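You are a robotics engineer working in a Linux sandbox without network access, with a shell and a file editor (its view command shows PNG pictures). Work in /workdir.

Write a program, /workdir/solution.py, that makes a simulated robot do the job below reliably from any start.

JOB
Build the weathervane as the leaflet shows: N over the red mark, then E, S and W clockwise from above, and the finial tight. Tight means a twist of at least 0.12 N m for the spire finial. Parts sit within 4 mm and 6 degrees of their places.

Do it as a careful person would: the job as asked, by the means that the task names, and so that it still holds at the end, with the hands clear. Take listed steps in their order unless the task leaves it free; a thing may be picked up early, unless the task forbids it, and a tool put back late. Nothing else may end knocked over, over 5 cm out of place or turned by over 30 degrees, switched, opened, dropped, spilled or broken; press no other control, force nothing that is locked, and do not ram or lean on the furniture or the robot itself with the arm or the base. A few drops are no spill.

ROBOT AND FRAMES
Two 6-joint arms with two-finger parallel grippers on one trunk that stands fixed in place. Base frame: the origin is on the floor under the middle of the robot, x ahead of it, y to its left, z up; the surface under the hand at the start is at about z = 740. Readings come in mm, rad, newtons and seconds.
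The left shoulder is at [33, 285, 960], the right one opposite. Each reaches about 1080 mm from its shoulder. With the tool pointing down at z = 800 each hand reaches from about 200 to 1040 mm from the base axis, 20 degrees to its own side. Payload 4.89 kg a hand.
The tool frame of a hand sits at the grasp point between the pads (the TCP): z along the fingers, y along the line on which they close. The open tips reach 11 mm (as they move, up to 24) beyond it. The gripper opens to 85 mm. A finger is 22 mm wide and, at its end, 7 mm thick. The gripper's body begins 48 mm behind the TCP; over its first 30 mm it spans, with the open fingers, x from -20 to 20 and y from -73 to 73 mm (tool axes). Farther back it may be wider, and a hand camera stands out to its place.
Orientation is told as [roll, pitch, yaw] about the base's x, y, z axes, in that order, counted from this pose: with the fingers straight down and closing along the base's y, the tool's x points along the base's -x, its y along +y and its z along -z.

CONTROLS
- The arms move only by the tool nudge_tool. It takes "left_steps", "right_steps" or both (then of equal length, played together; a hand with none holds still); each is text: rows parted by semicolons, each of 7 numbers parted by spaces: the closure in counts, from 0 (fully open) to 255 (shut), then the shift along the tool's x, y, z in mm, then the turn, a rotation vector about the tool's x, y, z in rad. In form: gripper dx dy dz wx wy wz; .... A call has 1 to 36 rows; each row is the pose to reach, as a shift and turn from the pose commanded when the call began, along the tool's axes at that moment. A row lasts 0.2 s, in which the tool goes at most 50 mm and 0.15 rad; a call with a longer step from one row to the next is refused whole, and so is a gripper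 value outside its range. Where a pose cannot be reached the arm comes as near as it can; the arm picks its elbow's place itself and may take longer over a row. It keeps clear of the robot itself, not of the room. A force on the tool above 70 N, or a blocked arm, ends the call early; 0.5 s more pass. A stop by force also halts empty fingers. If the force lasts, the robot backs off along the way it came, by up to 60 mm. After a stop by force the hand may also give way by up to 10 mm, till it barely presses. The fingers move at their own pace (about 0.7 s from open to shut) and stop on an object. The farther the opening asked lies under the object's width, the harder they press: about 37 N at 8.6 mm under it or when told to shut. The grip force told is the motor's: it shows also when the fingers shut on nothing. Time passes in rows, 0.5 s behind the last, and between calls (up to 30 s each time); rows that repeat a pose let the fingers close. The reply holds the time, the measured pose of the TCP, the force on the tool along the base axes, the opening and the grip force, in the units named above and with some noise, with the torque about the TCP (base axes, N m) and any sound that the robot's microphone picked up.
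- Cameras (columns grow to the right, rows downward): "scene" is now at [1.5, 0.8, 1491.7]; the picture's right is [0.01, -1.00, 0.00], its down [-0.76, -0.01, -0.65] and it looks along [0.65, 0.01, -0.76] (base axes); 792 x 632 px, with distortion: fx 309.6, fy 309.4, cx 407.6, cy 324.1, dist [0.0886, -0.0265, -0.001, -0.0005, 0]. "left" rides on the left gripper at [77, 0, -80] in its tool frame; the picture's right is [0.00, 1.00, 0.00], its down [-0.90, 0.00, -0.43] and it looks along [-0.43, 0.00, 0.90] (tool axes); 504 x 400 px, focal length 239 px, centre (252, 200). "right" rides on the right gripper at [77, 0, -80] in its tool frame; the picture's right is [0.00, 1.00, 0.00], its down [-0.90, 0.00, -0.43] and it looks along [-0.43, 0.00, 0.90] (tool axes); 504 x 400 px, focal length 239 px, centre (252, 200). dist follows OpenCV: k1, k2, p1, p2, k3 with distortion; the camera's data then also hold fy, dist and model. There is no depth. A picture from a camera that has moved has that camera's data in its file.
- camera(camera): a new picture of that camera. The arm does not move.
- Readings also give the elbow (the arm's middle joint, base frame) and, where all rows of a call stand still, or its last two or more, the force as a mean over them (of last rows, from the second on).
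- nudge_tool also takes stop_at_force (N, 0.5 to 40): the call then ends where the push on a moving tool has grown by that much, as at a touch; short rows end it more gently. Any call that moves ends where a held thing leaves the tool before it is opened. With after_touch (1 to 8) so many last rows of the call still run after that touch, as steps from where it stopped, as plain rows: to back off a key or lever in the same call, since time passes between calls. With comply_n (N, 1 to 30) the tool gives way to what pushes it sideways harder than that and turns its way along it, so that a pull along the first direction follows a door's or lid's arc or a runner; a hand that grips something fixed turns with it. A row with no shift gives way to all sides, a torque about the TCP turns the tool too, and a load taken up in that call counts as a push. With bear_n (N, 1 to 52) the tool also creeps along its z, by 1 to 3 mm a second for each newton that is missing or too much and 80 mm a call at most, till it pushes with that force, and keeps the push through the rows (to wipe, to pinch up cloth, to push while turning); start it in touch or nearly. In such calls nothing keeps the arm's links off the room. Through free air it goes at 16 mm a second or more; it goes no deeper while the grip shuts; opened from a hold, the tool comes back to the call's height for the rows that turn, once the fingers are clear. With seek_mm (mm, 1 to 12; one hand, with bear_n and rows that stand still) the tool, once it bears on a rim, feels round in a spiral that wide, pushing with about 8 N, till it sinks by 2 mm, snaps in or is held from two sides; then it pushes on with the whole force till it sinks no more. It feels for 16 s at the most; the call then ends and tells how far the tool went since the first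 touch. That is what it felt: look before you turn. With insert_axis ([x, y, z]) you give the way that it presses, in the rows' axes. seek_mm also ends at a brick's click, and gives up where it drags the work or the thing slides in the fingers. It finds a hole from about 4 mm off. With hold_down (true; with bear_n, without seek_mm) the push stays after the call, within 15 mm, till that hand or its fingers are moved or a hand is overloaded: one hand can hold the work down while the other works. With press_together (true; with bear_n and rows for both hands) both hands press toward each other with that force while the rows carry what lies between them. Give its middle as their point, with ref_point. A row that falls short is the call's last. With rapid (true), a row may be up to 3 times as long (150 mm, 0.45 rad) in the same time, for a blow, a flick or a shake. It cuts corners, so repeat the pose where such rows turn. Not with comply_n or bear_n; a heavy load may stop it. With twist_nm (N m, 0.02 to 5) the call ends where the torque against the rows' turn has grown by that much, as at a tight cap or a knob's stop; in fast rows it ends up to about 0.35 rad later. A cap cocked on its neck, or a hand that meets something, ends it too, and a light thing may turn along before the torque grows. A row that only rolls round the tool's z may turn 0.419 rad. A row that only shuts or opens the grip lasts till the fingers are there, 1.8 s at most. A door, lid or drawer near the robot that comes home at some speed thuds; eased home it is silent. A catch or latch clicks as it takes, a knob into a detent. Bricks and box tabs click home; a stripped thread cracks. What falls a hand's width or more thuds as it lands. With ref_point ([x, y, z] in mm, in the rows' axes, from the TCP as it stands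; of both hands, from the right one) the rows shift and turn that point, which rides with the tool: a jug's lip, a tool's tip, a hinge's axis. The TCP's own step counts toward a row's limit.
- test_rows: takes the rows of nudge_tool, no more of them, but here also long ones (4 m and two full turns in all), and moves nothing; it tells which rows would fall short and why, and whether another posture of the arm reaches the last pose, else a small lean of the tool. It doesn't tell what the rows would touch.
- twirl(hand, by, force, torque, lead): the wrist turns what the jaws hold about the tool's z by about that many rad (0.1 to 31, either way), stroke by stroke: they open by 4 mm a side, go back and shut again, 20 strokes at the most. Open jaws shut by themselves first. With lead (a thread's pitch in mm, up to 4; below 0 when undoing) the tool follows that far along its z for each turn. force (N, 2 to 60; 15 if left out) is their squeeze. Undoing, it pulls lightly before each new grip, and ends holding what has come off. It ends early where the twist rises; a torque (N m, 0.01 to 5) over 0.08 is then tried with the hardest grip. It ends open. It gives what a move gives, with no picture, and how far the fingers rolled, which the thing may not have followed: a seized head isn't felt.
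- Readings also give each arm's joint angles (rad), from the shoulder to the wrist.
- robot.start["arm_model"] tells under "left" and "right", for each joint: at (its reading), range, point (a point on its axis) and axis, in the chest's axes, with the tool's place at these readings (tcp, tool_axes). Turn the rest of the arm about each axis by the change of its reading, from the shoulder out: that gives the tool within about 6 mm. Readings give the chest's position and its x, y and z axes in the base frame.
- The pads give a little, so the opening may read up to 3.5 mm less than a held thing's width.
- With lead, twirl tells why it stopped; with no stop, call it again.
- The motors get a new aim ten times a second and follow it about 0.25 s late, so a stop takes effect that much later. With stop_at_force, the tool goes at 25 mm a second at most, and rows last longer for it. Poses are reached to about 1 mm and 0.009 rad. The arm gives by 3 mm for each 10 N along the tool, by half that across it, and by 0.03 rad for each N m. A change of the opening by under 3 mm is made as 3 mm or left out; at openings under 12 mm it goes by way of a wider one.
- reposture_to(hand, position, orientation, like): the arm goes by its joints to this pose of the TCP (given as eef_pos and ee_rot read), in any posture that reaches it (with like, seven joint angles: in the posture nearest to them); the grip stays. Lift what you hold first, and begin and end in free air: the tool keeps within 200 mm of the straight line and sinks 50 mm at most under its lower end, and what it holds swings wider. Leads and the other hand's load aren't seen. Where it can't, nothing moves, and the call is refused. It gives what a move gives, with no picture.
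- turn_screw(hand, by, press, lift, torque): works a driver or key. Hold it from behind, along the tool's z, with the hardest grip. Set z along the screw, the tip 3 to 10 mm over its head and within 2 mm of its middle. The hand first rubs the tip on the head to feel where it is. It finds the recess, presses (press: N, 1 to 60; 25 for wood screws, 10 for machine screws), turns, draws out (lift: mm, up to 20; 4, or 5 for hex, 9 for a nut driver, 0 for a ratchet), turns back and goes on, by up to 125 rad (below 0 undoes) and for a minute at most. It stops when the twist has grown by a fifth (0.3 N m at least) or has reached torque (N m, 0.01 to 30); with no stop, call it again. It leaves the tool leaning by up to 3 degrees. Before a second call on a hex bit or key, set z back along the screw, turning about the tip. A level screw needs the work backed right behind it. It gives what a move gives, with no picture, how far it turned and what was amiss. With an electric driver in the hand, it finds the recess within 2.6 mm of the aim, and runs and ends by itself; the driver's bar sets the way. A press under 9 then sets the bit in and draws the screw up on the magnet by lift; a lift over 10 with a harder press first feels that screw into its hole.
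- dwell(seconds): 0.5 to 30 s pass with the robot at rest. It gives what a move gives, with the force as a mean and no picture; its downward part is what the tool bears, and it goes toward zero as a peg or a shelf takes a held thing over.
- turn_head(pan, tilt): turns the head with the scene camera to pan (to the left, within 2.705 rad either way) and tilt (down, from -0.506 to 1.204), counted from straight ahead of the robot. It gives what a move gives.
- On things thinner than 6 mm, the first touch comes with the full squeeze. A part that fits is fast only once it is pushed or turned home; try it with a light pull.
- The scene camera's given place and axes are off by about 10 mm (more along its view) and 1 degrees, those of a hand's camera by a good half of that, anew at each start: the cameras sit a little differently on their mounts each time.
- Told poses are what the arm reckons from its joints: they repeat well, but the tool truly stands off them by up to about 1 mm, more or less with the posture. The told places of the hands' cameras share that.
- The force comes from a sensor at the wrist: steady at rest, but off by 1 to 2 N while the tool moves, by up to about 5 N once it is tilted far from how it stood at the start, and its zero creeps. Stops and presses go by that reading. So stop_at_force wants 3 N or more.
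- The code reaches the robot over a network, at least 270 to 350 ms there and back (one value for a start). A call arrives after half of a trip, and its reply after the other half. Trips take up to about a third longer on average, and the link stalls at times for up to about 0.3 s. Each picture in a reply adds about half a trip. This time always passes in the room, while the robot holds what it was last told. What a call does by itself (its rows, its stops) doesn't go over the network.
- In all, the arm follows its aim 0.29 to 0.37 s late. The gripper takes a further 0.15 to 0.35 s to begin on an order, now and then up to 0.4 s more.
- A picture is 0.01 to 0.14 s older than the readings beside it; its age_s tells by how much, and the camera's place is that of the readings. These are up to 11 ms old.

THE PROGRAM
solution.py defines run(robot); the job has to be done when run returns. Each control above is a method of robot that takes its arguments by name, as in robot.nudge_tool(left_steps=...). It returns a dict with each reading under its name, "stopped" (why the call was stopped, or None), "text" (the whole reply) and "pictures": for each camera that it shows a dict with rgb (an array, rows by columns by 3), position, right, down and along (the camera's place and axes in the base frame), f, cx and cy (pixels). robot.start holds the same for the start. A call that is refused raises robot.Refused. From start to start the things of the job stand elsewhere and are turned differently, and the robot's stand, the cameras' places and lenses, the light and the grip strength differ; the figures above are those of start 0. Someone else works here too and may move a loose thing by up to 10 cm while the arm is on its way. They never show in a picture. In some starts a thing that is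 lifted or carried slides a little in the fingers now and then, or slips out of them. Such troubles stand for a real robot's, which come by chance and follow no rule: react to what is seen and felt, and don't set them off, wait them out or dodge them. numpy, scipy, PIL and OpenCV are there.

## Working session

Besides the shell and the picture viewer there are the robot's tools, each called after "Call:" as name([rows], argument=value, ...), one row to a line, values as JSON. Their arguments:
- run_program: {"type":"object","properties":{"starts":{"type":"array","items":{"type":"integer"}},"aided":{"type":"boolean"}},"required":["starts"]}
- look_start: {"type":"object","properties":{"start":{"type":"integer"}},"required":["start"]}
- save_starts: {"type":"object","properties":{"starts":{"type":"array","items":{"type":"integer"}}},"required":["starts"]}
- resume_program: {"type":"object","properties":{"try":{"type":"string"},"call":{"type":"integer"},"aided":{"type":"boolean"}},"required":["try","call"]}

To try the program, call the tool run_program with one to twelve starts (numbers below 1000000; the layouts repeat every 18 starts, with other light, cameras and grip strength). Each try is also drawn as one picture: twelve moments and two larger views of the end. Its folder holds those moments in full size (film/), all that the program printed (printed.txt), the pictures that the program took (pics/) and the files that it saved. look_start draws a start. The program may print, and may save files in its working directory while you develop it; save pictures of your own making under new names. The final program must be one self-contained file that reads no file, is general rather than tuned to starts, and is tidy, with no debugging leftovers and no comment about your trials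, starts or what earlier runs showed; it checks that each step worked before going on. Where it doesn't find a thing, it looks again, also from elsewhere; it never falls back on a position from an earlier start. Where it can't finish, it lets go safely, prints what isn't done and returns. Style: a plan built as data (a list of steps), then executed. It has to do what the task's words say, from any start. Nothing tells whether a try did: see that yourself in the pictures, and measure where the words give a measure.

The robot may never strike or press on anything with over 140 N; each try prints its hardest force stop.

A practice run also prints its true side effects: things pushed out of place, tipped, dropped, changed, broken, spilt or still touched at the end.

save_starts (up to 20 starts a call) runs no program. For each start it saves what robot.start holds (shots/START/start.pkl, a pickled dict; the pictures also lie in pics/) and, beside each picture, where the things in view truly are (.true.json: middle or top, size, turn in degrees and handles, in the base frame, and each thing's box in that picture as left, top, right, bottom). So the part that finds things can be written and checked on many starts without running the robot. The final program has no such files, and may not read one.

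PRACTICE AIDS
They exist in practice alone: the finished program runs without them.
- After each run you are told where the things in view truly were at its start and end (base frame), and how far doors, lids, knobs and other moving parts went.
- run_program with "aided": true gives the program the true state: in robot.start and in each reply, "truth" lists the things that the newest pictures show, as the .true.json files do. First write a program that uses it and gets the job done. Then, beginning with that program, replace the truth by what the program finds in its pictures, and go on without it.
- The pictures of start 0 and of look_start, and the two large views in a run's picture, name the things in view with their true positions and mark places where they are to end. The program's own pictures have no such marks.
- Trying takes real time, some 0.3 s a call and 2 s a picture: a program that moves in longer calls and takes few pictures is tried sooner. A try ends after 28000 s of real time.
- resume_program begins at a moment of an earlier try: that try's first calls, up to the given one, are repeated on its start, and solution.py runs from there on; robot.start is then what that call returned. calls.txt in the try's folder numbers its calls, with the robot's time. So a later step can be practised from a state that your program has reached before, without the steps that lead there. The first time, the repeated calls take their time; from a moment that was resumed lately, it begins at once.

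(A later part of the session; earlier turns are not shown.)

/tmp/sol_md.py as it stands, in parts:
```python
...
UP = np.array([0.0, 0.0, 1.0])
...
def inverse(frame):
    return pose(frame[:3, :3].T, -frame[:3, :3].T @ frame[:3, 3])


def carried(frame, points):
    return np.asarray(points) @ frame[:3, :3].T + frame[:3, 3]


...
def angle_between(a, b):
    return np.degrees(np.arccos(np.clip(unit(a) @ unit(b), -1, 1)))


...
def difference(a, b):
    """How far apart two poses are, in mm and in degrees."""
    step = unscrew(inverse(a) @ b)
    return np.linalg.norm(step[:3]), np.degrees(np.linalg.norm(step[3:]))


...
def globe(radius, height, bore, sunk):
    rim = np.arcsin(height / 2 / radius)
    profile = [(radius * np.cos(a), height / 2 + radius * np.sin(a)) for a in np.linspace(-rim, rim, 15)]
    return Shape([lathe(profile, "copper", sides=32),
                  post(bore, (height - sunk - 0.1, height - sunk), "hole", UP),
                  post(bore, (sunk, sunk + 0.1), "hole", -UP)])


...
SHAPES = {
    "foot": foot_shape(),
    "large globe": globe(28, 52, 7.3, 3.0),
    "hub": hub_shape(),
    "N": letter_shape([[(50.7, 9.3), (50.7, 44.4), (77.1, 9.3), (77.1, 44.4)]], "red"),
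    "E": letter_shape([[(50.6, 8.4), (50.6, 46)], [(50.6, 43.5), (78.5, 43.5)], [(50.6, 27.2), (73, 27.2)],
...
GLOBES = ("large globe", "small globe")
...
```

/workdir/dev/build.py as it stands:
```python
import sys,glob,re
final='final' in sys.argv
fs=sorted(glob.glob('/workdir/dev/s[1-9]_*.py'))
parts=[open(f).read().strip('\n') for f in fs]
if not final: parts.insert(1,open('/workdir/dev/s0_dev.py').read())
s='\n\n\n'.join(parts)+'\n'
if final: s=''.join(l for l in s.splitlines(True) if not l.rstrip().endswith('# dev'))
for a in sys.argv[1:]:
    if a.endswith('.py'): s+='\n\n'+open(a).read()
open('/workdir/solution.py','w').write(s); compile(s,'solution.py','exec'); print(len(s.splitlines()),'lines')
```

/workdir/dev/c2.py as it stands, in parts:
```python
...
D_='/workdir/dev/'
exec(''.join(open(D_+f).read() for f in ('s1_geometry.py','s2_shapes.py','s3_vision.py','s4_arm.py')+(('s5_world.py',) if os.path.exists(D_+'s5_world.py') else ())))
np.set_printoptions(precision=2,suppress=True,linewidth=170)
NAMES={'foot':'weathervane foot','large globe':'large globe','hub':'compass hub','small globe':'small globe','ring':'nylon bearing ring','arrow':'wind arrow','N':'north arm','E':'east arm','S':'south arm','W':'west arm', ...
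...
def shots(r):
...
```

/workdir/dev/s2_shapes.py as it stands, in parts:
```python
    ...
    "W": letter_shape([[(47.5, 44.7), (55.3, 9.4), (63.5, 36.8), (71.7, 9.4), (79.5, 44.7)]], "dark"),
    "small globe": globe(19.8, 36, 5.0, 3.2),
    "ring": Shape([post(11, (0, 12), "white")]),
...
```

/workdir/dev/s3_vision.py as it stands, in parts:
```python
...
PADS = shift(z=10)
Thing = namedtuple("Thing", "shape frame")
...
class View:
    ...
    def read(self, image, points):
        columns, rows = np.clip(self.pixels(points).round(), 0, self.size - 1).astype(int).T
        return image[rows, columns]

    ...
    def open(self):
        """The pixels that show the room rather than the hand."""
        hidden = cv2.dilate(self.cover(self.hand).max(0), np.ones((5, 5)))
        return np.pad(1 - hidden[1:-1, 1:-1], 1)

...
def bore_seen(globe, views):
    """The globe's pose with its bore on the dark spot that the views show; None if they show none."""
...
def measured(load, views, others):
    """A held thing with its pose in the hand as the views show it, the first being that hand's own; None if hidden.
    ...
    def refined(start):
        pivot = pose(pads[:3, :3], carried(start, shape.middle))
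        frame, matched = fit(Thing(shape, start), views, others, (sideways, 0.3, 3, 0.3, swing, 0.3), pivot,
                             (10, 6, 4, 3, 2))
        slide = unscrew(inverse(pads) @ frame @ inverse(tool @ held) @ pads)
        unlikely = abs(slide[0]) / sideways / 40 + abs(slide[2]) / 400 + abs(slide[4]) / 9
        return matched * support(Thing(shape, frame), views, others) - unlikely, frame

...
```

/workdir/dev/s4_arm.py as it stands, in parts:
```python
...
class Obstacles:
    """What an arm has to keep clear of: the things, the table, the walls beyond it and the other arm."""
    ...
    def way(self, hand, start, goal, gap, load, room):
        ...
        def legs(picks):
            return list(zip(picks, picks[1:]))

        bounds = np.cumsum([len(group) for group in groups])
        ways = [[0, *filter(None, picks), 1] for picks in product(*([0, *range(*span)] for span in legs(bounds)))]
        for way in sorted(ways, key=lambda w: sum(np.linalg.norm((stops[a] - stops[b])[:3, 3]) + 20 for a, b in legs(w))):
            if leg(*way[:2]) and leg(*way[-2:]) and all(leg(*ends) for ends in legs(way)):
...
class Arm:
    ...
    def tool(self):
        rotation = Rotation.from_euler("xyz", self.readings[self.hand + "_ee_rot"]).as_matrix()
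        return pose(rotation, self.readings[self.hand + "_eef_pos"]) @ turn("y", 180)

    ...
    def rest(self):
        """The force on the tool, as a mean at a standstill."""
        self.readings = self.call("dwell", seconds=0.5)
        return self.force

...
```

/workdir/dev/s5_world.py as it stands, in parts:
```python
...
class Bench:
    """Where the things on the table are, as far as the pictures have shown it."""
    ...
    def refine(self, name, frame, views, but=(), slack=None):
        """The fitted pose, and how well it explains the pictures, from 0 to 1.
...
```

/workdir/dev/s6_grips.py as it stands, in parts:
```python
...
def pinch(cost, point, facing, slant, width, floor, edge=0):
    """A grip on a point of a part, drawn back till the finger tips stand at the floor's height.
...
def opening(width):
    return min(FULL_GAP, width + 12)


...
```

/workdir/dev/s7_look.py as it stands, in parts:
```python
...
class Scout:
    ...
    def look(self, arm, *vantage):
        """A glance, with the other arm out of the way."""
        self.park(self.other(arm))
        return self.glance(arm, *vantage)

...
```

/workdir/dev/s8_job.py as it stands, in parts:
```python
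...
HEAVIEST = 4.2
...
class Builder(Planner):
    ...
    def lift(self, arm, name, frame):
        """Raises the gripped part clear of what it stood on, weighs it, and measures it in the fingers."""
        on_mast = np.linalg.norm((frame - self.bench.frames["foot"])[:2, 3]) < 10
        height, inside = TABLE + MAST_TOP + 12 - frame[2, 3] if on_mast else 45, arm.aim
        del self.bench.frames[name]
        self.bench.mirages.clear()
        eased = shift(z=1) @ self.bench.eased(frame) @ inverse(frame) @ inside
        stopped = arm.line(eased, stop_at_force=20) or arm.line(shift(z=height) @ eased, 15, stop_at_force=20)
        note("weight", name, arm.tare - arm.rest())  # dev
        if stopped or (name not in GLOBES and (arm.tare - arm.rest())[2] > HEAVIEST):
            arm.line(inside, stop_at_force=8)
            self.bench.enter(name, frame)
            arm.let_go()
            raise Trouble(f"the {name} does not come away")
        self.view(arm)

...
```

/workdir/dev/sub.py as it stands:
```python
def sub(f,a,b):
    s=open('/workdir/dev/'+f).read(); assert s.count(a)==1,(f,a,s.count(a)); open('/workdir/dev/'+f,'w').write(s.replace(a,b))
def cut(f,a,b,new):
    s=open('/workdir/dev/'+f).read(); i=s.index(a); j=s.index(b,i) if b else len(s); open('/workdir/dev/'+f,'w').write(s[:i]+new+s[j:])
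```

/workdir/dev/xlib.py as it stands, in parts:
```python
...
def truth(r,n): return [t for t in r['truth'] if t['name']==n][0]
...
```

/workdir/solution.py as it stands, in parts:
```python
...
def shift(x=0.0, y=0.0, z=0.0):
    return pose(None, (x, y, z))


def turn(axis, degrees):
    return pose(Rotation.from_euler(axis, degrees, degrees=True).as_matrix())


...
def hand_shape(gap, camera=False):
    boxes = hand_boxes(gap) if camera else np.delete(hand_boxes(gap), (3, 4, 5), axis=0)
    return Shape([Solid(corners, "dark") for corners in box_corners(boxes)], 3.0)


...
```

```bash
cd /workdir/dev; sed -n 261,520p s8_job.py
```

```text
            raise Trouble(f"the {name} does not come away")
        self.view(arm)

    def approach(self, arm, frame, grip):
        """Opens the fingers and brings them just outside the grip; tells whether there was a way."""
        arm.set_gap(opening(grip.width))
        return self.travel(arm, [frame @ grip.tool @ shift(z=-55)])

    def reach_for(self, name, move):
        """Brings the move's hand just outside its grip, with the other one out of the way."""
        self.used[name, move.arm.hand, move.grip.tool.tobytes()] += 1
        self.active = move.arm
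        self.park(self.other(move.arm))
        if not self.approach(move.arm, move.frame, move.grip):
            raise Trouble(f"the {move.arm.hand} hand has no way to the {name}")

    def grasp(self, arm, name, frame, grip):
        """Goes in and grips; backs out again if the fingers do not close on the part's width."""
        outside, inside, arm.tare = arm.aim, frame @ grip.tool, arm.rest()
        if not arm.line(inside, stop_at_force=8) or difference(arm.tool, inside)[0] < 2.5:
            held = inverse(arm.tool) @ frame
            arm.set_gap(0)
            note("gap", arm.gap, unscrew(inverse(arm.aim) @ arm.tool) * [1, 1, 1, 57, 57, 57], arm.force)  # dev
            if -3.5 < arm.gap - grip.width < 2.5:
                arm.load, arm.sure, arm.width, arm.misses = Thing(SHAPES[name], held), held, arm.gap, 0
                return
            arm.set_gap(opening(grip.width))
        arm.line(outside, stop_at_force=15)
        raise Trouble(f"the {name} could not be gripped")

    def hand_over(self, giver, handover):
        """Holds the part out, has the other hand grip it, and lets go."""
        taker = self.other(giver)
        self.park(taker)
        for _ in range(5):
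            _, planned, grip = self.best_meeting(giver, self.obstacles(giver), handover, giver.grip)
            if planned is None:
                return
            if self.travel(giver, [planned @ giver.grip.tool]):
                self.view(giver)
                frame = giver.tool @ giver.load.frame
                note("HANDOVER", frame[:3, 3], against(handover.part, frame))  # dev
                if giver.slid:
                    return
                if max(difference(planned, frame)) > 5:
                    continue
                if self.approach(taker, frame, grip):
                    break
            self.failed_meetings.append(planned)
        else:
            raise Trouble(f"the hands cannot meet to pass the {handover.part} on")
        self.grasp(taker, handover.part, frame, grip)
        self.active, self.makeshift = taker, False
        giver.let_go()
        self.park(giver)
        self.view(taker)

    def sight(self, arm, step):
        """Measures the held part and what it goes on in one view; tells whether the view showed the latter."""
        views = [self.view(arm)]
        if step.on and not self.bench.update("foot", views, AT_REST):
            return False
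        if step.on == "hub":
            self.bench.enter("hub", self.bench.refine("hub", self.bench.frames["hub"], views, slack=ON_MAST)[0])
            note("hub", against("hub", self.bench.frames["hub"]))  # dev
        return True

    def confirm_foot(self, arm):
        """Makes sure from above that the foot still stands where it did; returns the views."""
        foot = self.bench.frames["foot"]
        views = [view for facing in (-35, 35) for view in self.look(arm, carried(foot, (0, 0, 110)), 260, facing, 15)]
        if not self.bench.update("foot", views, AT_REST):
            raise Trouble("the foot is not where it was")
        return views

    def put(self, arm, step, feeler):
        """Brings the held part over the step's place, a little aside if so told; lets go if it goes home."""
        name, hover, confirmed = step.part, hover_height(step), False

        def above(height):
            return shift(z=height) @ self.seat(step) @ turned @ arm.grip.tool

        note("put", "direct" if any(step is s for s in PLAN) else "STOPOVER %s %.0f %.0f" % (step.place[:3, 3], heading(step.place[:3, 0]), angle_between(step.place[:3, 2], UP)), unscrew(feeler)[:2])  # dev
        self.park(self.other(arm))
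        for _ in range(5):
            frame = self.fitting(arm, step)
            if frame is None:
                return
            turned = inverse(self.seat(step)) @ frame @ feeler
            planned = above(hover)
            if not self.travel(arm, [planned @ aside for aside in VANTAGES]):
                raise Trouble(f"there is no way to the place of the {name}")
            seen = self.sight(arm, step)
            if arm.slid:
                return
            if not seen and not confirmed:
                confirmed = self.confirm_foot(arm)
            elif max(difference(planned, above(hover))) < 5:
                break
        else:
            raise Trouble(f"the {name} does not stay put in the fingers")
        top = above(hover)
        if (arm.line(top, stop_at_force=8) or arm.line(above(step.entry + 4), stop_at_force=8)
                or not self.lower(arm, above(0), step.entry - 1.1 if step.twist else 6)):
            note("MISS")  # dev
            arm.misses += 1
            arm.line(shift(z=(top - arm.aim)[2, 3]) @ arm.aim, stop_at_force=25)
            return
        self.bench.enter(name, self.seat(step))
        if step.twist:
            self.tighten(arm, step)
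        arm.let_go()

    def lower(self, arm, home, within):
        """Lowers the held part; tells whether it bears on something no higher than so much above its seat."""
        free, height = arm.rest(), np.inf
        for depth in (2.5, 4, 4, 4):
            stopped = arm.line(shift(z=-depth) @ home, 2, stop_at_force=11)
            before, height = height, (arm.tool - home)[2, 3]
            note("lower", bool(stopped), arm.force - free, (arm.tool - home)[:3, 3])  # dev
            if height < within and (stopped or (arm.rest() - free)[2] > 3):
                return True
            if before - height < 3:
                break
        return False

    def tighten(self, arm, step):
        """Screws the part down till the wrist feels the step's twist twice in a row, and ends with a firmer turn."""
        arm.load, felt = None, 0
        for _ in range(8):
            stopped = arm.twirl(12, torque=step.twist)
            felt = felt + 1 if stopped and "torque asked for" in stopped else 0
            if felt == 2 or (stopped and not felt):
                break
        self.tight = felt == 2
        if self.tight:
            arm.twirl(1, torque=1.4 * step.twist)

    def retighten(self, step, move):
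        """Goes on screwing a part that is on its thread; takes it off again if it has jammed short of its seat."""
        arm, grip = move.arm, move.grip
        frame, jammed, self.tight = move.frame, self.tight, False
        self.reach_for(step.part, move)
        self.grasp(arm, step.part, frame, grip)
        load, arm.load = arm.load, None
        for _ in range(4 * jammed):
            arm.twirl(-12)
            if arm.gap < grip.width + 2:
                arm.load = load
                return self.lift(arm, step.part, frame)
        self.tighten(arm, step)
        return arm.let_go()

    def deliver(self, arm, step):
        """Takes the held part to the first place that its grip allows: its own, a stopover or any free spot."""
        if arm.slid or arm.misses in (1, 4):
            self.show(arm)
        places = islice(self.places(step), int(arm.misses >= len(FEELERS)), None)
        if self.makeshift:
            places = (place for place in places if not place.on)
        places = chain(places, self.last_resorts(arm, step.part))
        place = next((place for place in places if self.fitting(arm, place) is not None), None)
        if place is None:
            raise Trouble("the part cannot be put down")
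        if isinstance(place, Handover):
            self.hand_over(arm, place)
        else:
            self.put(arm, place, FEELERS[arm.misses % len(FEELERS)])

    def advance(self, step):
        """Takes the next action for a part that is not in a hand; tells whether it is seen to be fitted instead."""
        views = self.identify(step)
        if self.seated(step, 2 if step.twist else 3) and (self.tight or not step.twist):
            return True
        frame = self.bench.frames[step.part]
        if step.twist and self.seated(step, step.entry):
            move = self.best_move(step, pointed(frame, UP))
            if not move:
                raise Trouble(f"there is no grip to turn the {step.part}")
            self.retighten(step, move)
            return False
        move = self.next_move(step)
        clearing = None if move else self.clearing(step)
        if clearing:
            self.carry_out(clearing)
        else:
            self.makeshift = not move
            self.take(step.part, move or self.rescue(step.part), views)
        return False

    def carry_out(self, step):
        """Goes on from whatever state the part is in till it is seen in its place."""
        troubles = 0
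        for _ in range(40):
            try:
                if self.in_doubt:
                    self.take_stock()
                if self.active.load:
                    self.deliver(self.active, step)
                elif self.advance(step):
                    if step.on:
                        self.bench.enter(step.part, self.seat(step))
                        self.bench.mounted.append(step.part)
                    return
            except Trouble as trouble:
                print(f"Fitting the {step.part}: {trouble}")
                note("TROUBLE", trouble)  # dev
                self.in_doubt, troubles = True, troubles + 1
                if troubles > 7:
                    break
        self.lay_down(step)
        raise Trouble(f"the {step.part} could not be fitted")

    def lay_down(self, step):
        """Sets the step's part down on the table if it is still in a hand."""
        for _ in range(4):
            self.makeshift = True
            if self.active.load:
                with suppress(Trouble):
                    self.deliver(self.active, step)

    def review(self):
        """Looks at the finished build from two sides; returns the steps of letters that are no longer in place."""
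        views = self.confirm_foot(self.active)
        doubtful = [step for step in PLAN if step.part in LETTERS
                    and not (self.bench.update(step.part, views) and self.seated(step))]
        for step in doubtful:
            self.bench.mounted.remove(step.part)
        return doubtful


def run(robot):
    builder = Builder(robot)
    try:
        builder.survey()
        for step in PLAN:
            builder.carry_out(step)
        for step in builder.review():
            builder.carry_out(step)
        print("The weathervane is built and its finial is tight.")
    except Trouble as trouble:
        left = [step.part for step in PLAN if step.part not in builder.bench.mounted]
        print(f"Stopped because {trouble}. Not fitted: {', '.join(left) or 'nothing'}.")
    finally:
        builder.withdraw()
```

```bash
cd /workdir/dev; cat > t_sg.py <<'EOF'
exec(open('c2.py').read())
import re
def note(*a): pass
OUT=[]
runs=sorted(glob.glob('/workdir/runs/03[01]_start*'))+sorted(glob.glob('/workdir/runs/029_start*'))
cases=[]
for r in runs:
    if not os.path.exists(r+'/shots.pkl'): continue
    S=shots(os.path.basename(r))
    log=open(r+'/log.txt').read()
    for nm in ('small globe','large globe'):
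        idx=[int(m) for m in re.findall(r'\[(\d+)\]   held '+nm,log)]
        if idx: cases.append((r,nm,[S[i] for i in idx[:2]],idx[:2]))
print(len(cases))
def trial(label):
    print(label)
    for r,nm,vs,idx in cases:
        if nm not in WHICH: continue
        out=[]
        sure=vs[0].p['load']
        for v in vs:
            others=[Thing(SHAPES[n],f) for n,f in v.frames.items()]
            m=measured(Thing(SHAPES[nm],sure),[v],others)
            if m is None: out.append('hidden'); continue
            d=difference(inverse(sure)@PADS,inverse(m.frame)@PADS)
            t=v.truth.get(NAMES[nm])
            f=v.tool@m.frame
            out.append('%.1fmm %.1fdeg (tilt %.0f/%d)'%(d[0],d[1],angle_between(f[:3,2],UP),t['tilt']))
        print('  ',os.path.basename(r),nm,idx,out)
WHICH=GLOBES
trial('as is')
WHICH=('small globe',)
for bore,sunk in ((4.5,2.3),(4.5,1.5),(4.2,2.6)):
    SHAPES['small globe']=globe(19.8,36,bore,sunk)
    trial((bore,sunk))
EOF
time python t_sg.py
```

```text
Traceback (most recent call last):
  File "/workdir/dev/t_sg.py", line 10, in <module>
    log=open(r+'/log.txt').read()
        ~~~~^^^^^^^^^^^^^^
FileNotFoundError: [Errno 2] No such file or directory: '/workdir/runs/029_start69/log.txt'

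real	0m0.764s
user	0m0.848s
sys	0m0.084s
```

```bash
cd /workdir/dev; ls ../runs | tail -30; sed -i "s/if not os.path.exists(r+'\/shots.pkl'): continue/if not (os.path.exists(r+'\/shots.pkl') and os.path.exists(r+'\/log.txt')): continue/; s/029_start/02[678]_start/" t_sg.py; time python t_sg.py
```

```text
020_start24
020_start7
021_start24
022_start24
023_start36
023_start38
023_start49
024_start39
024_start40
024_start44
024_start45
024_start54
025_start45
026_start59
026_start64
026_start65
026_start66
027_start68
027_start69
027_start70
027_start71
028_start69
029_start69
030_start69
031_start72
031_start74
031_start76
031_start80
031_start81
031_start87
28
as isTraceback (most recent call last):
  File "/workdir/dev/t_sg.py", line 31, in <module>
    trial('as is')
    ~~~~~^^^^^^^^^
  File "/workdir/dev/t_sg.py", line 26, in trial
    t=v.truth.get(NAMES[nm])
      ^^^^^^^
AttributeError: 'View' object has no attribute 'truth'

real	0m1.486s
user	0m1.893s
sys	0m0.155s
```

```bash
cd /workdir/dev; sed -i "s/v.truth.get/v.p['truth'].get/" t_sg.py; time python t_sg.py
```

```text
28
as is
   031_start72 small globe [82, 83] ['0.1mm 0.1deg (tilt 0/0)', '0.2mm 0.1deg (tilt 0/0)']
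   031_start72 large globe [40, 41] ['0.5mm 0.1deg (tilt 0/0)', '0.5mm 0.0deg (tilt 0/1)']
   031_start74 small globe [63, 64] ['0.5mm 0.1deg (tilt 0/1)', '0.5mm 0.1deg (tilt 0/1)']
   031_start74 large globe [21, 22] ['0.6mm 0.1deg (tilt 0/0)', '0.6mm 0.0deg (tilt 0/0)']
   031_start76 small globe [65, 68] ['0.4mm 10.0deg (tilt 10/1)', '0.4mm 0.2deg (tilt 10/11)']
   031_start76 large globe [21, 22] ['0.2mm 0.1deg (tilt 1/1)', '0.4mm 0.0deg (tilt 0/0)']
   031_start80 small globe [65, 68] ['0.5mm 5.3deg (tilt 7/1)', '0.5mm 0.0deg (tilt 10/10)']
   031_start80 large globe [21, 22] ['0.4mm 0.1deg (tilt 0/0)', '0.4mm 0.0deg (tilt 0/0)']
   031_start81 small globe [63, 64] ['0.3mm 0.2deg (tilt 0/0)', '0.3mm 0.1deg (tilt 0/0)']
   031_start81 large globe [21, 22] ['0.4mm 0.0deg (tilt 0/0)', '0.4mm 0.0deg (tilt 0/0)']
   031_start87 small globe [63, 64] ['0.3mm 0.0deg (tilt 0/1)', '0.3mm 0.1deg (tilt 0/1)']
   031_start87 large globe [21, 22] ['0.2mm 0.0deg (tilt 0/0)', '0.2mm 0.0deg (tilt 0/1)']
   026_start59 small globe [65, 66] ['0.3mm 0.2deg (tilt 0/0)', '0.2mm 0.0deg (tilt 0/0)']
   026_start59 large globe [21, 22] ['1.0mm 0.0deg (tilt 0/1)', '0.9mm 0.1deg (tilt 0/1)']
   026_start64 small globe [68, 71] ['9.7mm 5.0deg (tilt 5/7)', '9.5mm 0.0deg (tilt 5/9)']
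   026_start64 large globe [21, 22] ['0.3mm 0.2deg (tilt 0/0)', '0.4mm 0.0deg (tilt 0/0)']
   026_start65 small globe [80, 81] ['0.3mm 0.1deg (tilt 0/0)', '0.3mm 0.0deg (tilt 0/0)']
   026_start65 large globe [21, 22] ['0.6mm 0.1deg (tilt 0/0)', '0.6mm 0.1deg (tilt 0/0)']
   026_start66 small globe [63, 64] ['1.3mm 0.0deg (tilt 0/0)', '1.2mm 0.0deg (tilt 0/1)']
   026_start66 large globe [21, 22] ['1.0mm 0.2deg (tilt 0/0)', '1.1mm 0.1deg (tilt 0/0)']
   027_start68 small globe [63, 64] ['0.4mm 0.2deg (tilt 0/1)', '0.4mm 0.1deg (tilt 0/1)']
   027_start68 large globe [21, 22] ['0.4mm 0.1deg (tilt 0/0)', '0.4mm 0.0deg (tilt 0/0)']
   027_start69 small globe [75, 76] ['1.0mm 0.1deg (tilt 0/0)', '1.0mm 0.1deg (tilt 0/0)']
   027_start69 large globe [31, 34] ['3.1mm 0.2deg (tilt 0/1)', '3.1mm 0.1deg (tilt 0/1)']
   027_start70 small globe [72, 73] ['0.4mm 0.1deg (tilt 0/0)', '0.4mm 0.1deg (tilt 0/0)']
   027_start70 large globe [21, 22] ['0.4mm 0.1deg (tilt 0/0)', '0.4mm 0.0deg (tilt 0/0)']
   027_start71 small globe [73, 74] ['0.6mm 0.1deg (tilt 0/1)', '0.7mm 0.1deg (tilt 0/1)']
   027_start71 large globe [31, 32] ['0.6mm 0.0deg (tilt 0/0)', '0.4mm 0.1deg (tilt 0/1)']
(4.5, 2.3)
   031_start72 small globe [82, 83] ['0.1mm 0.1deg (tilt 0/0)', '0.2mm 0.1deg (tilt 0/0)']
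   031_start74 small globe [63, 64] ['0.5mm 0.1deg (tilt 0/1)', '0.5mm 0.1deg (tilt 0/1)']
   031_start76 small globe [65, 68] ['0.3mm 0.2deg (tilt 0/1)', '0.4mm 0.4deg (tilt 10/11)']
   031_start80 small globe [65, 68] ['0.4mm 0.4deg (tilt 2/1)', '0.5mm 0.3deg (tilt 10/10)']
   031_start81 small globe [63, 64] ['0.3mm 0.2deg (tilt 0/0)', '0.3mm 0.1deg (tilt 0/0)']
   031_start87 small globe [63, 64] ['0.3mm 0.0deg (tilt 0/1)', '0.3mm 0.1deg (tilt 0/1)']
   026_start59 small globe [65, 66] ['0.3mm 0.2deg (tilt 0/0)', '0.2mm 0.0deg (tilt 0/0)']
   026_start64 small globe [68, 71] ['9.6mm 9.9deg (tilt 10/7)', '9.5mm 0.0deg (tilt 5/9)']
   026_start65 small globe [80, 81] ['0.3mm 0.1deg (tilt 0/0)', '0.3mm 0.0deg (tilt 0/0)']
   026_start66 small globe [63, 64] ['1.3mm 0.0deg (tilt 0/0)', '1.2mm 0.0deg (tilt 0/1)']
   027_start68 small globe [63, 64] ['0.4mm 0.2deg (tilt 0/1)', '0.4mm 0.1deg (tilt 0/1)']
   027_start69 small globe [75, 76] ['1.0mm 0.1deg (tilt 0/0)', '1.0mm 0.1deg (tilt 0/0)']
   027_start70 small globe [72, 73] ['0.4mm 0.1deg (tilt 0/0)', '0.4mm 0.1deg (tilt 0/0)']
   027_start71 small globe [73, 74] ['0.6mm 0.1deg (tilt 0/1)', '0.7mm 0.1deg (tilt 0/1)']
(4.5, 1.5)
   031_start72 small globe [82, 83] ['0.1mm 0.1deg (tilt 0/0)', '0.2mm 0.1deg (tilt 0/0)']
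   031_start74 small globe [63, 64] ['0.5mm 0.1deg (tilt 0/1)', '0.5mm 0.1deg (tilt 0/1)']
   031_start76 small globe [65, 68] ['0.3mm 0.1deg (tilt 0/1)', '0.4mm 0.2deg (tilt 11/11)']
   031_start80 small globe [65, 68] ['0.5mm 0.0deg (tilt 2/1)', '0.4mm 0.0deg (tilt 10/10)']
   031_start81 small globe [63, 64] ['0.3mm 0.2deg (tilt 0/0)', '0.3mm 0.1deg (tilt 0/0)']
   031_start87 small globe [63, 64] ['0.3mm 0.0deg (tilt 0/1)', '0.3mm 0.1deg (tilt 0/1)']
   026_start59 small globe [65, 66] ['0.3mm 0.2deg (tilt 0/0)', '0.2mm 0.0deg (tilt 0/0)']
   026_start64 small globe [68, 71] ['10.0mm 5.0deg (tilt 5/7)', '9.5mm 0.0deg (tilt 5/9)']
   026_start65 small globe [80, 81] ['0.3mm 0.1deg (tilt 0/0)', '0.3mm 0.0deg (tilt 0/0)']
   026_start66 small globe [63, 64] ['1.3mm 0.0deg (tilt 0/0)', '1.2mm 0.0deg (tilt 0/1)']
   027_start68 small globe [63, 64] ['0.4mm 0.2deg (tilt 0/1)', '0.4mm 0.1deg (tilt 0/1)']
   027_start69 small globe [75, 76] ['1.0mm 0.1deg (tilt 0/0)', '1.0mm 0.1deg (tilt 0/0)']
   027_start70 small globe [72, 73] ['0.4mm 0.1deg (tilt 0/0)', '0.4mm 0.1deg (tilt 0/0)']
   027_start71 small globe [73, 74] ['0.8mm 9.8deg (tilt 10/1)', '0.7mm 0.1deg (tilt 0/1)']
(4.2, 2.6)
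   031_start72 small globe [82, 83] ['0.1mm 0.1deg (tilt 0/0)', '0.2mm 0.1deg (tilt 0/0)']
   031_start74 small globe [63, 64] ['0.5mm 0.1deg (tilt 0/1)', '0.5mm 0.1deg (tilt 0/1)']
   031_start76 small globe [65, 68] ['0.3mm 0.2deg (tilt 0/1)', '0.4mm 0.3deg (tilt 10/11)']
   031_start80 small globe [65, 68] ['0.5mm 0.3deg (tilt 2/1)', '0.5mm 0.3deg (tilt 10/10)']
   031_start81 small globe [63, 64] ['0.3mm 0.2deg (tilt 0/0)', '0.3mm 0.1deg (tilt 0/0)']
   031_start87 small globe [63, 64] ['0.3mm 0.0deg (tilt 0/1)', '0.3mm 0.1deg (tilt 0/1)']
   026_start59 small globe [65, 66] ['0.3mm 0.2deg (tilt 0/0)', '0.2mm 0.0deg (tilt 0/0)']
   026_start64 small globe [68, 71] ['9.7mm 5.0deg (tilt 5/7)', '9.5mm 0.0deg (tilt 5/9)']
   026_start65 small globe [80, 81] ['0.3mm 0.1deg (tilt 0/0)', '0.3mm 0.0deg (tilt 0/0)']
   026_start66 small globe [63, 64] ['1.3mm 0.0deg (tilt 0/0)', '1.2mm 0.0deg (tilt 0/1)']
   027_start68 small globe [63, 64] ['0.4mm 0.2deg (tilt 0/1)', '0.4mm 0.1deg (tilt 0/1)']
   027_start69 small globe [75, 76] ['1.0mm 0.1deg (tilt 0/0)', '1.0mm 0.1deg (tilt 0/0)']
   027_start70 small globe [72, 73] ['0.4mm 0.1deg (tilt 0/0)', '0.4mm 0.1deg (tilt 0/0)']
   027_start71 small globe [73, 74] ['0.6mm 0.1deg (tilt 0/1)', '0.7mm 0.1deg (tilt 0/1)']
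real	0m32.780s
user	1m1.884s
sys	0m1.271s
```

```bash
cd /workdir/dev; cp -r . /tmp/bak6 2>/dev/null; mkdir -p bak6; cp s?_*.py bak6/; cat > /tmp/e.py <<'EOF'
exec(open('/workdir/dev/sub.py').read())
sub('s3_vision.py',"abs(slide[4]) / 9","abs(slide[4]) / swing / 3")
sub('s2_shapes.py',"globe(19.8, 36, 5.0, 3.2)","globe(19.8, 36, 4.5, 2.6)")
EOF
python /tmp/e.py; cat > t_sg2.py <<'EOF'
exec(open('c2.py').read())
import re
def note(*a): pass
runs=sorted(glob.glob('/workdir/runs/03[01]_start*'))+sorted(glob.glob('/workdir/runs/02[4678]_start*'))
cases=[]
for r in runs:
    if not (os.path.exists(r+'/shots.pkl') and os.path.exists(r+'/log.txt')): continue
    S=shots(os.path.basename(r)); log=open(r+'/log.txt').read()
    m=re.search(r'\[(\d+)\] update 2 .*small globe',log)
    if m: i=int(m.group(1)); cases.append((r,[S[i-1],S[i]]))
for bore,sunk in ((5,3.2),(4.5,2.6),(4.5,3.2)):
    SHAPES['small globe']=globe(19.8,36,bore,sunk); print(bore,sunk); out=[]
    for r,vs in cases:
        b=Bench(); b.frames=dict(vs[1].frames); nm='small globe'
        t=vs[1].p['truth'][NAMES[nm]]
        f=bore_seen(Thing(SHAPES[nm],b.refine(nm,b.frames[nm],vs)[0]),vs)
        if f is None: out.append('none'); continue
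        f,m=b.refine(nm,f,vs)
        out.append('%.1f/%d m%.2f d%.1f'%(angle_between(f[:3,2],UP),t['tilt'],m,np.linalg.norm(carried(f,SHAPES[nm].middle)-t['centre'])))
    print(out)
EOF
python t_sg2.py; sed -i 's/^for bore,sunk in .*/for bore,sunk in ():/' t_sg.py; python t_sg.py | grep small
```

```text
5 3.2
['2.2/0 m0.83 d1.2', '4.0/0 m0.80 d0.5', '2.8/0 m0.85 d0.3', '3.4/0 m0.83 d0.9', '3.5/0 m0.82 d0.9', '3.4/0 m0.77 d1.0', '3.3/0 m0.80 d1.1', '2.3/0 m0.84 d0.8', '3.1/0 m0.83 d1.1', '3.1/0 m0.82 d0.8', '2.9/0 m0.83 d0.1', '3.7/0 m0.74 d0.2', '2.7/0 m0.82 d0.4', '2.2/0 m0.81 d1.3', '2.4/0 m0.84 d0.7', '2.8/0 m0.75 d1.0', '2.5/0 m0.80 d0.5', '2.2/0 m0.77 d0.5']
4.5 2.6
['3.0/0 m0.84 d1.2', '2.8/0 m0.78 d0.5', '4.1/0 m0.83 d0.3', '4.8/0 m0.80 d0.9', '4.5/0 m0.79 d0.9', '1.3/0 m0.83 d1.0', '2.1/0 m0.79 d1.1', '2.9/0 m0.82 d0.7', '3.1/0 m0.81 d1.1', '4.1/0 m0.81 d0.8', '5.0/0 m0.78 d0.1', '1.2/0 m0.77 d0.3', '4.0/0 m0.82 d0.5', '3.0/0 m0.79 d1.3', '4.2/0 m0.81 d0.7', '1.5/0 m0.78 d1.0', '3.8/0 m0.77 d0.5', '3.6/0 m0.75 d0.5']
4.5 3.2
['3.1/0 m0.84 d1.2', '3.0/0 m0.79 d0.5', '3.9/0 m0.82 d0.3', '4.5/0 m0.81 d0.9', '3.9/0 m0.81 d0.8', '1.6/0 m0.77 d1.0', '2.5/0 m0.80 d1.0', '2.3/0 m0.81 d0.7', '3.9/0 m0.80 d1.1', '3.8/0 m0.82 d0.8', '4.9/0 m0.79 d0.1', '1.4/0 m0.75 d0.3', '3.7/0 m0.81 d0.5', '3.2/0 m0.79 d1.3', '3.7/0 m0.81 d0.7', '2.0/0 m0.76 d1.0', '3.9/0 m0.77 d0.5', '3.3/0 m0.74 d0.5']
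   031_start72 small globe [82, 83] ['0.1mm 0.1deg (tilt 0/0)', '0.2mm 0.1deg (tilt 0/0)']
   031_start74 small globe [63, 64] ['0.5mm 0.1deg (tilt 0/1)', '0.5mm 0.1deg (tilt 0/1)']
   031_start76 small globe [65, 68] ['0.3mm 0.2deg (tilt 0/1)', '0.5mm 0.4deg (tilt 10/11)']
   031_start80 small globe [65, 68] ['0.5mm 0.2deg (tilt 2/1)', '0.4mm 0.1deg (tilt 10/10)']
   031_start81 small globe [63, 64] ['0.3mm 0.2deg (tilt 0/0)', '0.3mm 0.1deg (tilt 0/0)']
   031_start87 small globe [63, 64] ['0.3mm 0.0deg (tilt 0/1)', '0.3mm 0.1deg (tilt 0/1)']
   026_start59 small globe [65, 66] ['0.3mm 0.2deg (tilt 0/0)', '0.2mm 0.0deg (tilt 0/0)']
   026_start64 small globe [68, 71] ['9.6mm 9.9deg (tilt 10/7)', '9.5mm 0.0deg (tilt 5/9)']
   026_start65 small globe [80, 81] ['0.3mm 0.1deg (tilt 0/0)', '0.3mm 0.0deg (tilt 0/0)']
   026_start66 small globe [63, 64] ['1.3mm 0.0deg (tilt 0/0)', '1.2mm 0.0deg (tilt 0/1)']
   027_start68 small globe [63, 64] ['0.4mm 0.2deg (tilt 0/1)', '0.4mm 0.1deg (tilt 0/1)']
   027_start69 small globe [75, 76] ['1.0mm 0.1deg (tilt 0/0)', '1.0mm 0.1deg (tilt 0/0)']
   027_start70 small globe [72, 73] ['0.4mm 0.1deg (tilt 0/0)', '0.4mm 0.1deg (tilt 0/0)']
   027_start71 small globe [73, 74] ['0.6mm 0.1deg (tilt 0/1)', '0.7mm 0.1deg (tilt 0/1)']
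```

```bash
cd /workdir; grep -h "weight" runs/03[01]*/log.txt runs/028*/log.txt | awk '{$1="";print}' | sort | awk '{print}' | head -90
```

```text
 weight E [ 0.2 -0.2 0.6]
 weight E [-0.1 0.3 1.8]
 weight E [0.1 0. 0.9]
 weight E [0.2 0.4 1. ]
 weight E [0.4 0.2 1.4]
 weight E [0.4 0.6 0.1]
 weight N [ 0.2 -0.2 1. ]
 weight N [ 0.3 -0.8 0.6]
 weight N [ 0.8 -2.1 1.7]
 weight N [ 1.3 -0.2 0.1]
 weight N [0. 0.5 1.4]
 weight N [0.4 1.2 1.1]
 weight S [ 0. -0.4 1.4]
 weight S [-0.2 -0.4 1.2]
 weight S [-0.2 -0.4 1.3]
 weight S [0.1 0.5 1.2]
 weight S [0.1 1.1 1.4]
 weight S [0.4 0.5 1.3]
 weight W [ 0.2 -0.5 0.4]
 weight W [-0.1 0.1 1.3]
 weight W [-0.1 0.2 1.7]
 weight W [-0.4 -0.7 2.5]
 weight W [0. 0.2 0.4]
 weight W [0.4 0.1 1.4]
 weight arrow [ 1. -0.2 1.9]
 weight arrow [-0.1 0.3 1.9]
 weight arrow [-0.1 0.4 2.1]
 weight arrow [-0.1 0.5 1.8]
 weight arrow [-0.4 -0.7 1.5]
 weight arrow [0.1 0.5 0.9]
 weight finial [ 0.1 -0.2 0.6]
 weight finial [ 0.2 -0.2 0.6]
 weight finial [-0.1 -0.4 1.2]
 weight finial [-0.2 -0.4 0.3]
 weight finial [0. 0.3 1. ]
 weight finial [0.3 0.5 0.9]
 weight finial [0.9 0.1 0.7]
 weight finial [0.9 0.1 1.4]
 weight hub [ 0. -0.3 1.6]
 weight hub [ 0.1 -0.3 2. ]
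 weight hub [-0.1 0.1 2. ]
 weight hub [0.5 0.3 1.7]
 weight hub [0.6 0.4 2.4]
 weight hub [0.9 0.1 2.4]
 weight large globe [ 0.1 -0.8 1.4]
 weight large globe [ 0.9 -0.1 0.2]
 weight large globe [-0.1 0. 1.9]
 weight large globe [-0.1 0.3 1.7]
 weight large globe [-0.6 -0.1 1.3]
 weight large globe [0.7 0.2 1.7]
 weight ring [ 0. -0.2 0.4]
 weight ring [ 0.1 -0.1 0.6]
 weight ring [-0.1 -0.8 0. ]
 weight ring [-0.3 -0.2 0.1]
 weight ring [-0.4 0.2 1.1]
 weight ring [0.4 0.3 0.8]
 weight small globe [ 0.2 0.4 -0.1]
 weight small globe [ 0.3 -0.1 0.6]
 weight small globe [ 0.4 -0.6 0.9]
 weight small globe [ 0.5 -0.2 0.8]
 weight small globe [ 0.5 -0.6 1. ]
 weight small globe [0. 0.5 1.2]
 weight small globe [0.2 0. 0.9]
 weight small globe [0.2 0.4 1.3]grep: runs/028*/log.txt: No such file or directory
```

```bash
cd /workdir/dev; sed -i 's/^for bore,sunk in ():/for bore,sunk in ((5,3.2),(5,2.6),(4.8,2.8)):/; s/^trial(.as is.)//' t_sg.py; python t_sg.py | grep -v "0\.[0-3]deg.*0\.[0-3]deg"; sed -i 's/^for bore,sunk in .*/for bore,sunk in ((5,2.6),(4.8,2.8)):/' t_sg2.py; python t_sg2.py
```

```text
28
(5, 3.2)
   031_start80 small globe [65, 68] ['0.5mm 5.3deg (tilt 7/1)', '0.5mm 0.0deg (tilt 10/10)']
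   026_start64 small globe [68, 71] ['9.7mm 5.0deg (tilt 5/7)', '9.5mm 0.0deg (tilt 5/9)']
(5, 2.6)
   026_start64 small globe [68, 71] ['9.7mm 5.0deg (tilt 5/7)', '9.5mm 0.0deg (tilt 5/9)']
(4.8, 2.8)
5 2.6
['2.6/0 m0.87 d1.2', '4.2/0 m0.81 d0.5', '3.3/0 m0.88 d0.3', '3.7/0 m0.85 d0.9', '3.7/0 m0.86 d0.9', '2.9/0 m0.80 d0.9', '3.4/0 m0.80 d1.1', '2.8/0 m0.85 d0.8', '3.3/0 m0.86 d1.1', '3.4/0 m0.84 d0.8', '3.3/0 m0.86 d0.1', '3.7/0 m0.78 d0.2', '3.2/0 m0.85 d0.5', '2.7/0 m0.85 d1.3', '2.6/0 m0.87 d0.7', '3.0/0 m0.79 d1.0', '2.9/0 m0.84 d0.5', '2.9/0 m0.79 d0.5']
4.8 2.8
['2.9/0 m0.87 d1.2', '3.7/0 m0.80 d0.5', '3.3/0 m0.90 d0.3', '3.8/0 m0.85 d0.9', '3.7/0 m0.85 d0.9', '1.8/0 m0.81 d1.0', '3.0/0 m0.79 d1.1', '2.4/0 m0.87 d0.7', '3.4/0 m0.87 d1.1', '3.6/0 m0.84 d0.8', '3.7/0 m0.84 d0.1', '3.5/0 m0.77 d0.2', '3.3/0 m0.85 d0.4', '2.5/0 m0.84 d1.3', '2.9/0 m0.86 d0.7', '1.4/0 m0.83 d1.0', '3.0/0 m0.83 d0.5', '2.8/0 m0.80 d0.5']
```

```bash
cd /workdir/dev; cat > /tmp/e.py <<'EOF'
exec(open('/workdir/dev/sub.py').read())
sub('s2_shapes.py',"globe(19.8, 36, 4.5, 2.6)","globe(19.8, 36, 4.8, 2.8)")
sub('s8_job.py',"if stopped or (name not in GLOBES and (arm.tare - arm.rest())[2] > HEAVIEST):","if stopped or (arm.tare - arm.rest())[2] > HEAVIEST:")
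EOF
python /tmp/e.py; python build.py final; awk 'length>120 {print FILENAME":"FNR": "$0}' s[1-9]_*.py | grep -v "# dev"
```

```text
2029 lines
s4_arm.py:160:         for way in sorted(ways, key=lambda w: sum(np.linalg.norm((stops[a] - stops[b])[:3, 3]) + 20 for a, b in legs(w))):
s5_world.py:110:         """Fits a thing anew to fresh views, trying other postures too where there is doubt; tells whether it is there."""
s6_grips.py:38:         by_rod = [pinch(abs(slant - 30) / 5 + floor, (34.5 + slant / 8, 0, 6), facing, -sign * slant, 6, floor, slant / 5.5)
s6_grips.py:65:     for closing, angle in product((np.eye(4), turn("x", 90), *(turn("z", a) for a in (45, 90, 135))), range(0, 360, 15)):
s6_grips.py:117:              for x, y, yaw in product((470, 600, 730), (-140, 0, 140), range(0, 360, 30))] for height in (110, 200, 330)]
s7_look.py:195:             views = [view for facing, slant in sides for view in self.look(arm, target, distance, facing + aside, slant)]
s8_job.py:20: FEELERS = [np.eye(4), np.eye(4), shift(x=1.5), shift(x=-1.5), shift(y=1.2) @ turn("z", 2), shift(y=-1.2) @ turn("z", -2)]
s8_job.py:99:         hand = Obstacles([Thing(hand_shape(round(gap), True), giving.tool) for gap in (giving.width, opening(giving.width))])
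s8_job.py:121:                         return (taking.cost + cost, frame, taking) if taking.cost + cost < limit else (limit, None, None)
s8_job.py:174:             if np.linalg.norm(carried(frames[name], SHAPES[name].points) - frames[step.part][:3, 3], axis=1).min() < 120:
```

```bash
cd /workdir/dev; cat > /tmp/e.py <<'EOF'
exec(open('/workdir/dev/sub.py').read())
sub('s4_arm.py','''        for way in sorted(ways, key=lambda w: sum(np.linalg.norm((stops[a] - stops[b])[:3, 3]) + 20 for a, b in legs(w))):
''','''        for way in sorted(ways, key=length):
''')
sub('s4_arm.py','''            return list(zip(picks, picks[1:]))
''','''            return list(zip(picks, picks[1:]))

        def length(picks):
            return sum(np.linalg.norm((stops[a] - stops[b])[:3, 3]) + 20 for a, b in legs(picks))
''')
sub('s5_world.py','"""Fits a thing anew to fresh views, trying other postures too where there is doubt; tells whether it is there."""','"""Fits a thing anew to fresh views, in doubt trying other postures too; tells whether it is there."""')
sub('s6_grips.py','''        by_rod = [pinch(abs(slant - 30) / 5 + floor, (34.5 + slant / 8, 0, 6), facing, -sign * slant, 6, floor, slant / 5.5)
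''','''        by_rod = [pinch(abs(slant - 30) / 5 + floor, (34.5 + slant / 8, 0, 6), facing, -sign * slant, 6, floor,
                        slant / 5.5)
''')
sub('s6_grips.py','''    for closing, angle in product((np.eye(4), turn("x", 90), *(turn("z", a) for a in (45, 90, 135))), range(0, 360, 15)):
''','''    closings = [np.eye(4), turn("x", 90)] + [turn("z", angle) for angle in (45, 90, 135)]
    for closing, angle in product(closings, range(0, 360, 15)):
''')
sub('s6_grips.py','''range(0, 360, 30))] for height in (110, 200, 330)]''','''range(0, 360, 30))]
            for height in (110, 200, 330)]''')
sub('s7_look.py','''            views = [view for facing, slant in sides for view in self.look(arm, target, distance, facing + aside, slant)]''','''            views = [view for facing, slant in sides
                     for view in self.look(arm, target, distance, facing + aside, slant)]''')
sub('s8_job.py','''shift(x=-1.5), shift(y=1.2) @ turn("z", 2),''','''shift(x=-1.5),
           shift(y=1.2) @ turn("z", 2),''')
sub('s8_job.py','''        hand = Obstacles([Thing(hand_shape(round(gap), True), giving.tool) for gap in (giving.width, opening(giving.width))])''','''        hand = Obstacles([Thing(hand_shape(round(gap), True), giving.tool)
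                          for gap in (giving.width, opening(giving.width))])''')
sub('s8_job.py','''                        return (taking.cost + cost, frame, taking) if taking.cost + cost < limit else (limit, None, None)''','''                        cost += taking.cost
                        return (cost, frame, taking) if cost < limit else (limit, None, None)''')
sub('s8_job.py','''            if np.linalg.norm(carried(frames[name], SHAPES[name].points) - frames[step.part][:3, 3], axis=1).min() < 120:''','''            offsets = carried(frames[name], SHAPES[name].points) - frames[step.part][:3, 3]
            if np.linalg.norm(offsets, axis=1).min() < 120:''')
EOF
python /tmp/e.py; python build.py final; awk 'length>120' ../solution.py; python -m pyflakes ../solution.py 2>&1 | head; grep -n "dev\|note(\|DEV\|truth\|open(" ../solution.py | head; cat m2.sh
```

```text
2040 lines
python3.13: No module named pyflakes
413:    def open(self):
#!/bin/bash
# m2.sh L1 L2 ...: mock runs, two at a time
cd /workdir/dev; printf '%s\n' "$@" | OMP_NUM_THREADS=1 OPENBLAS_NUM_THREADS=1 xargs -P2 -I{} sh -c 'python mock.py {} $HOOK > /tmp/o{}.txt 2>&1'
for l in "$@"; do tail -n 4 /tmp/o$l.txt; done
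```

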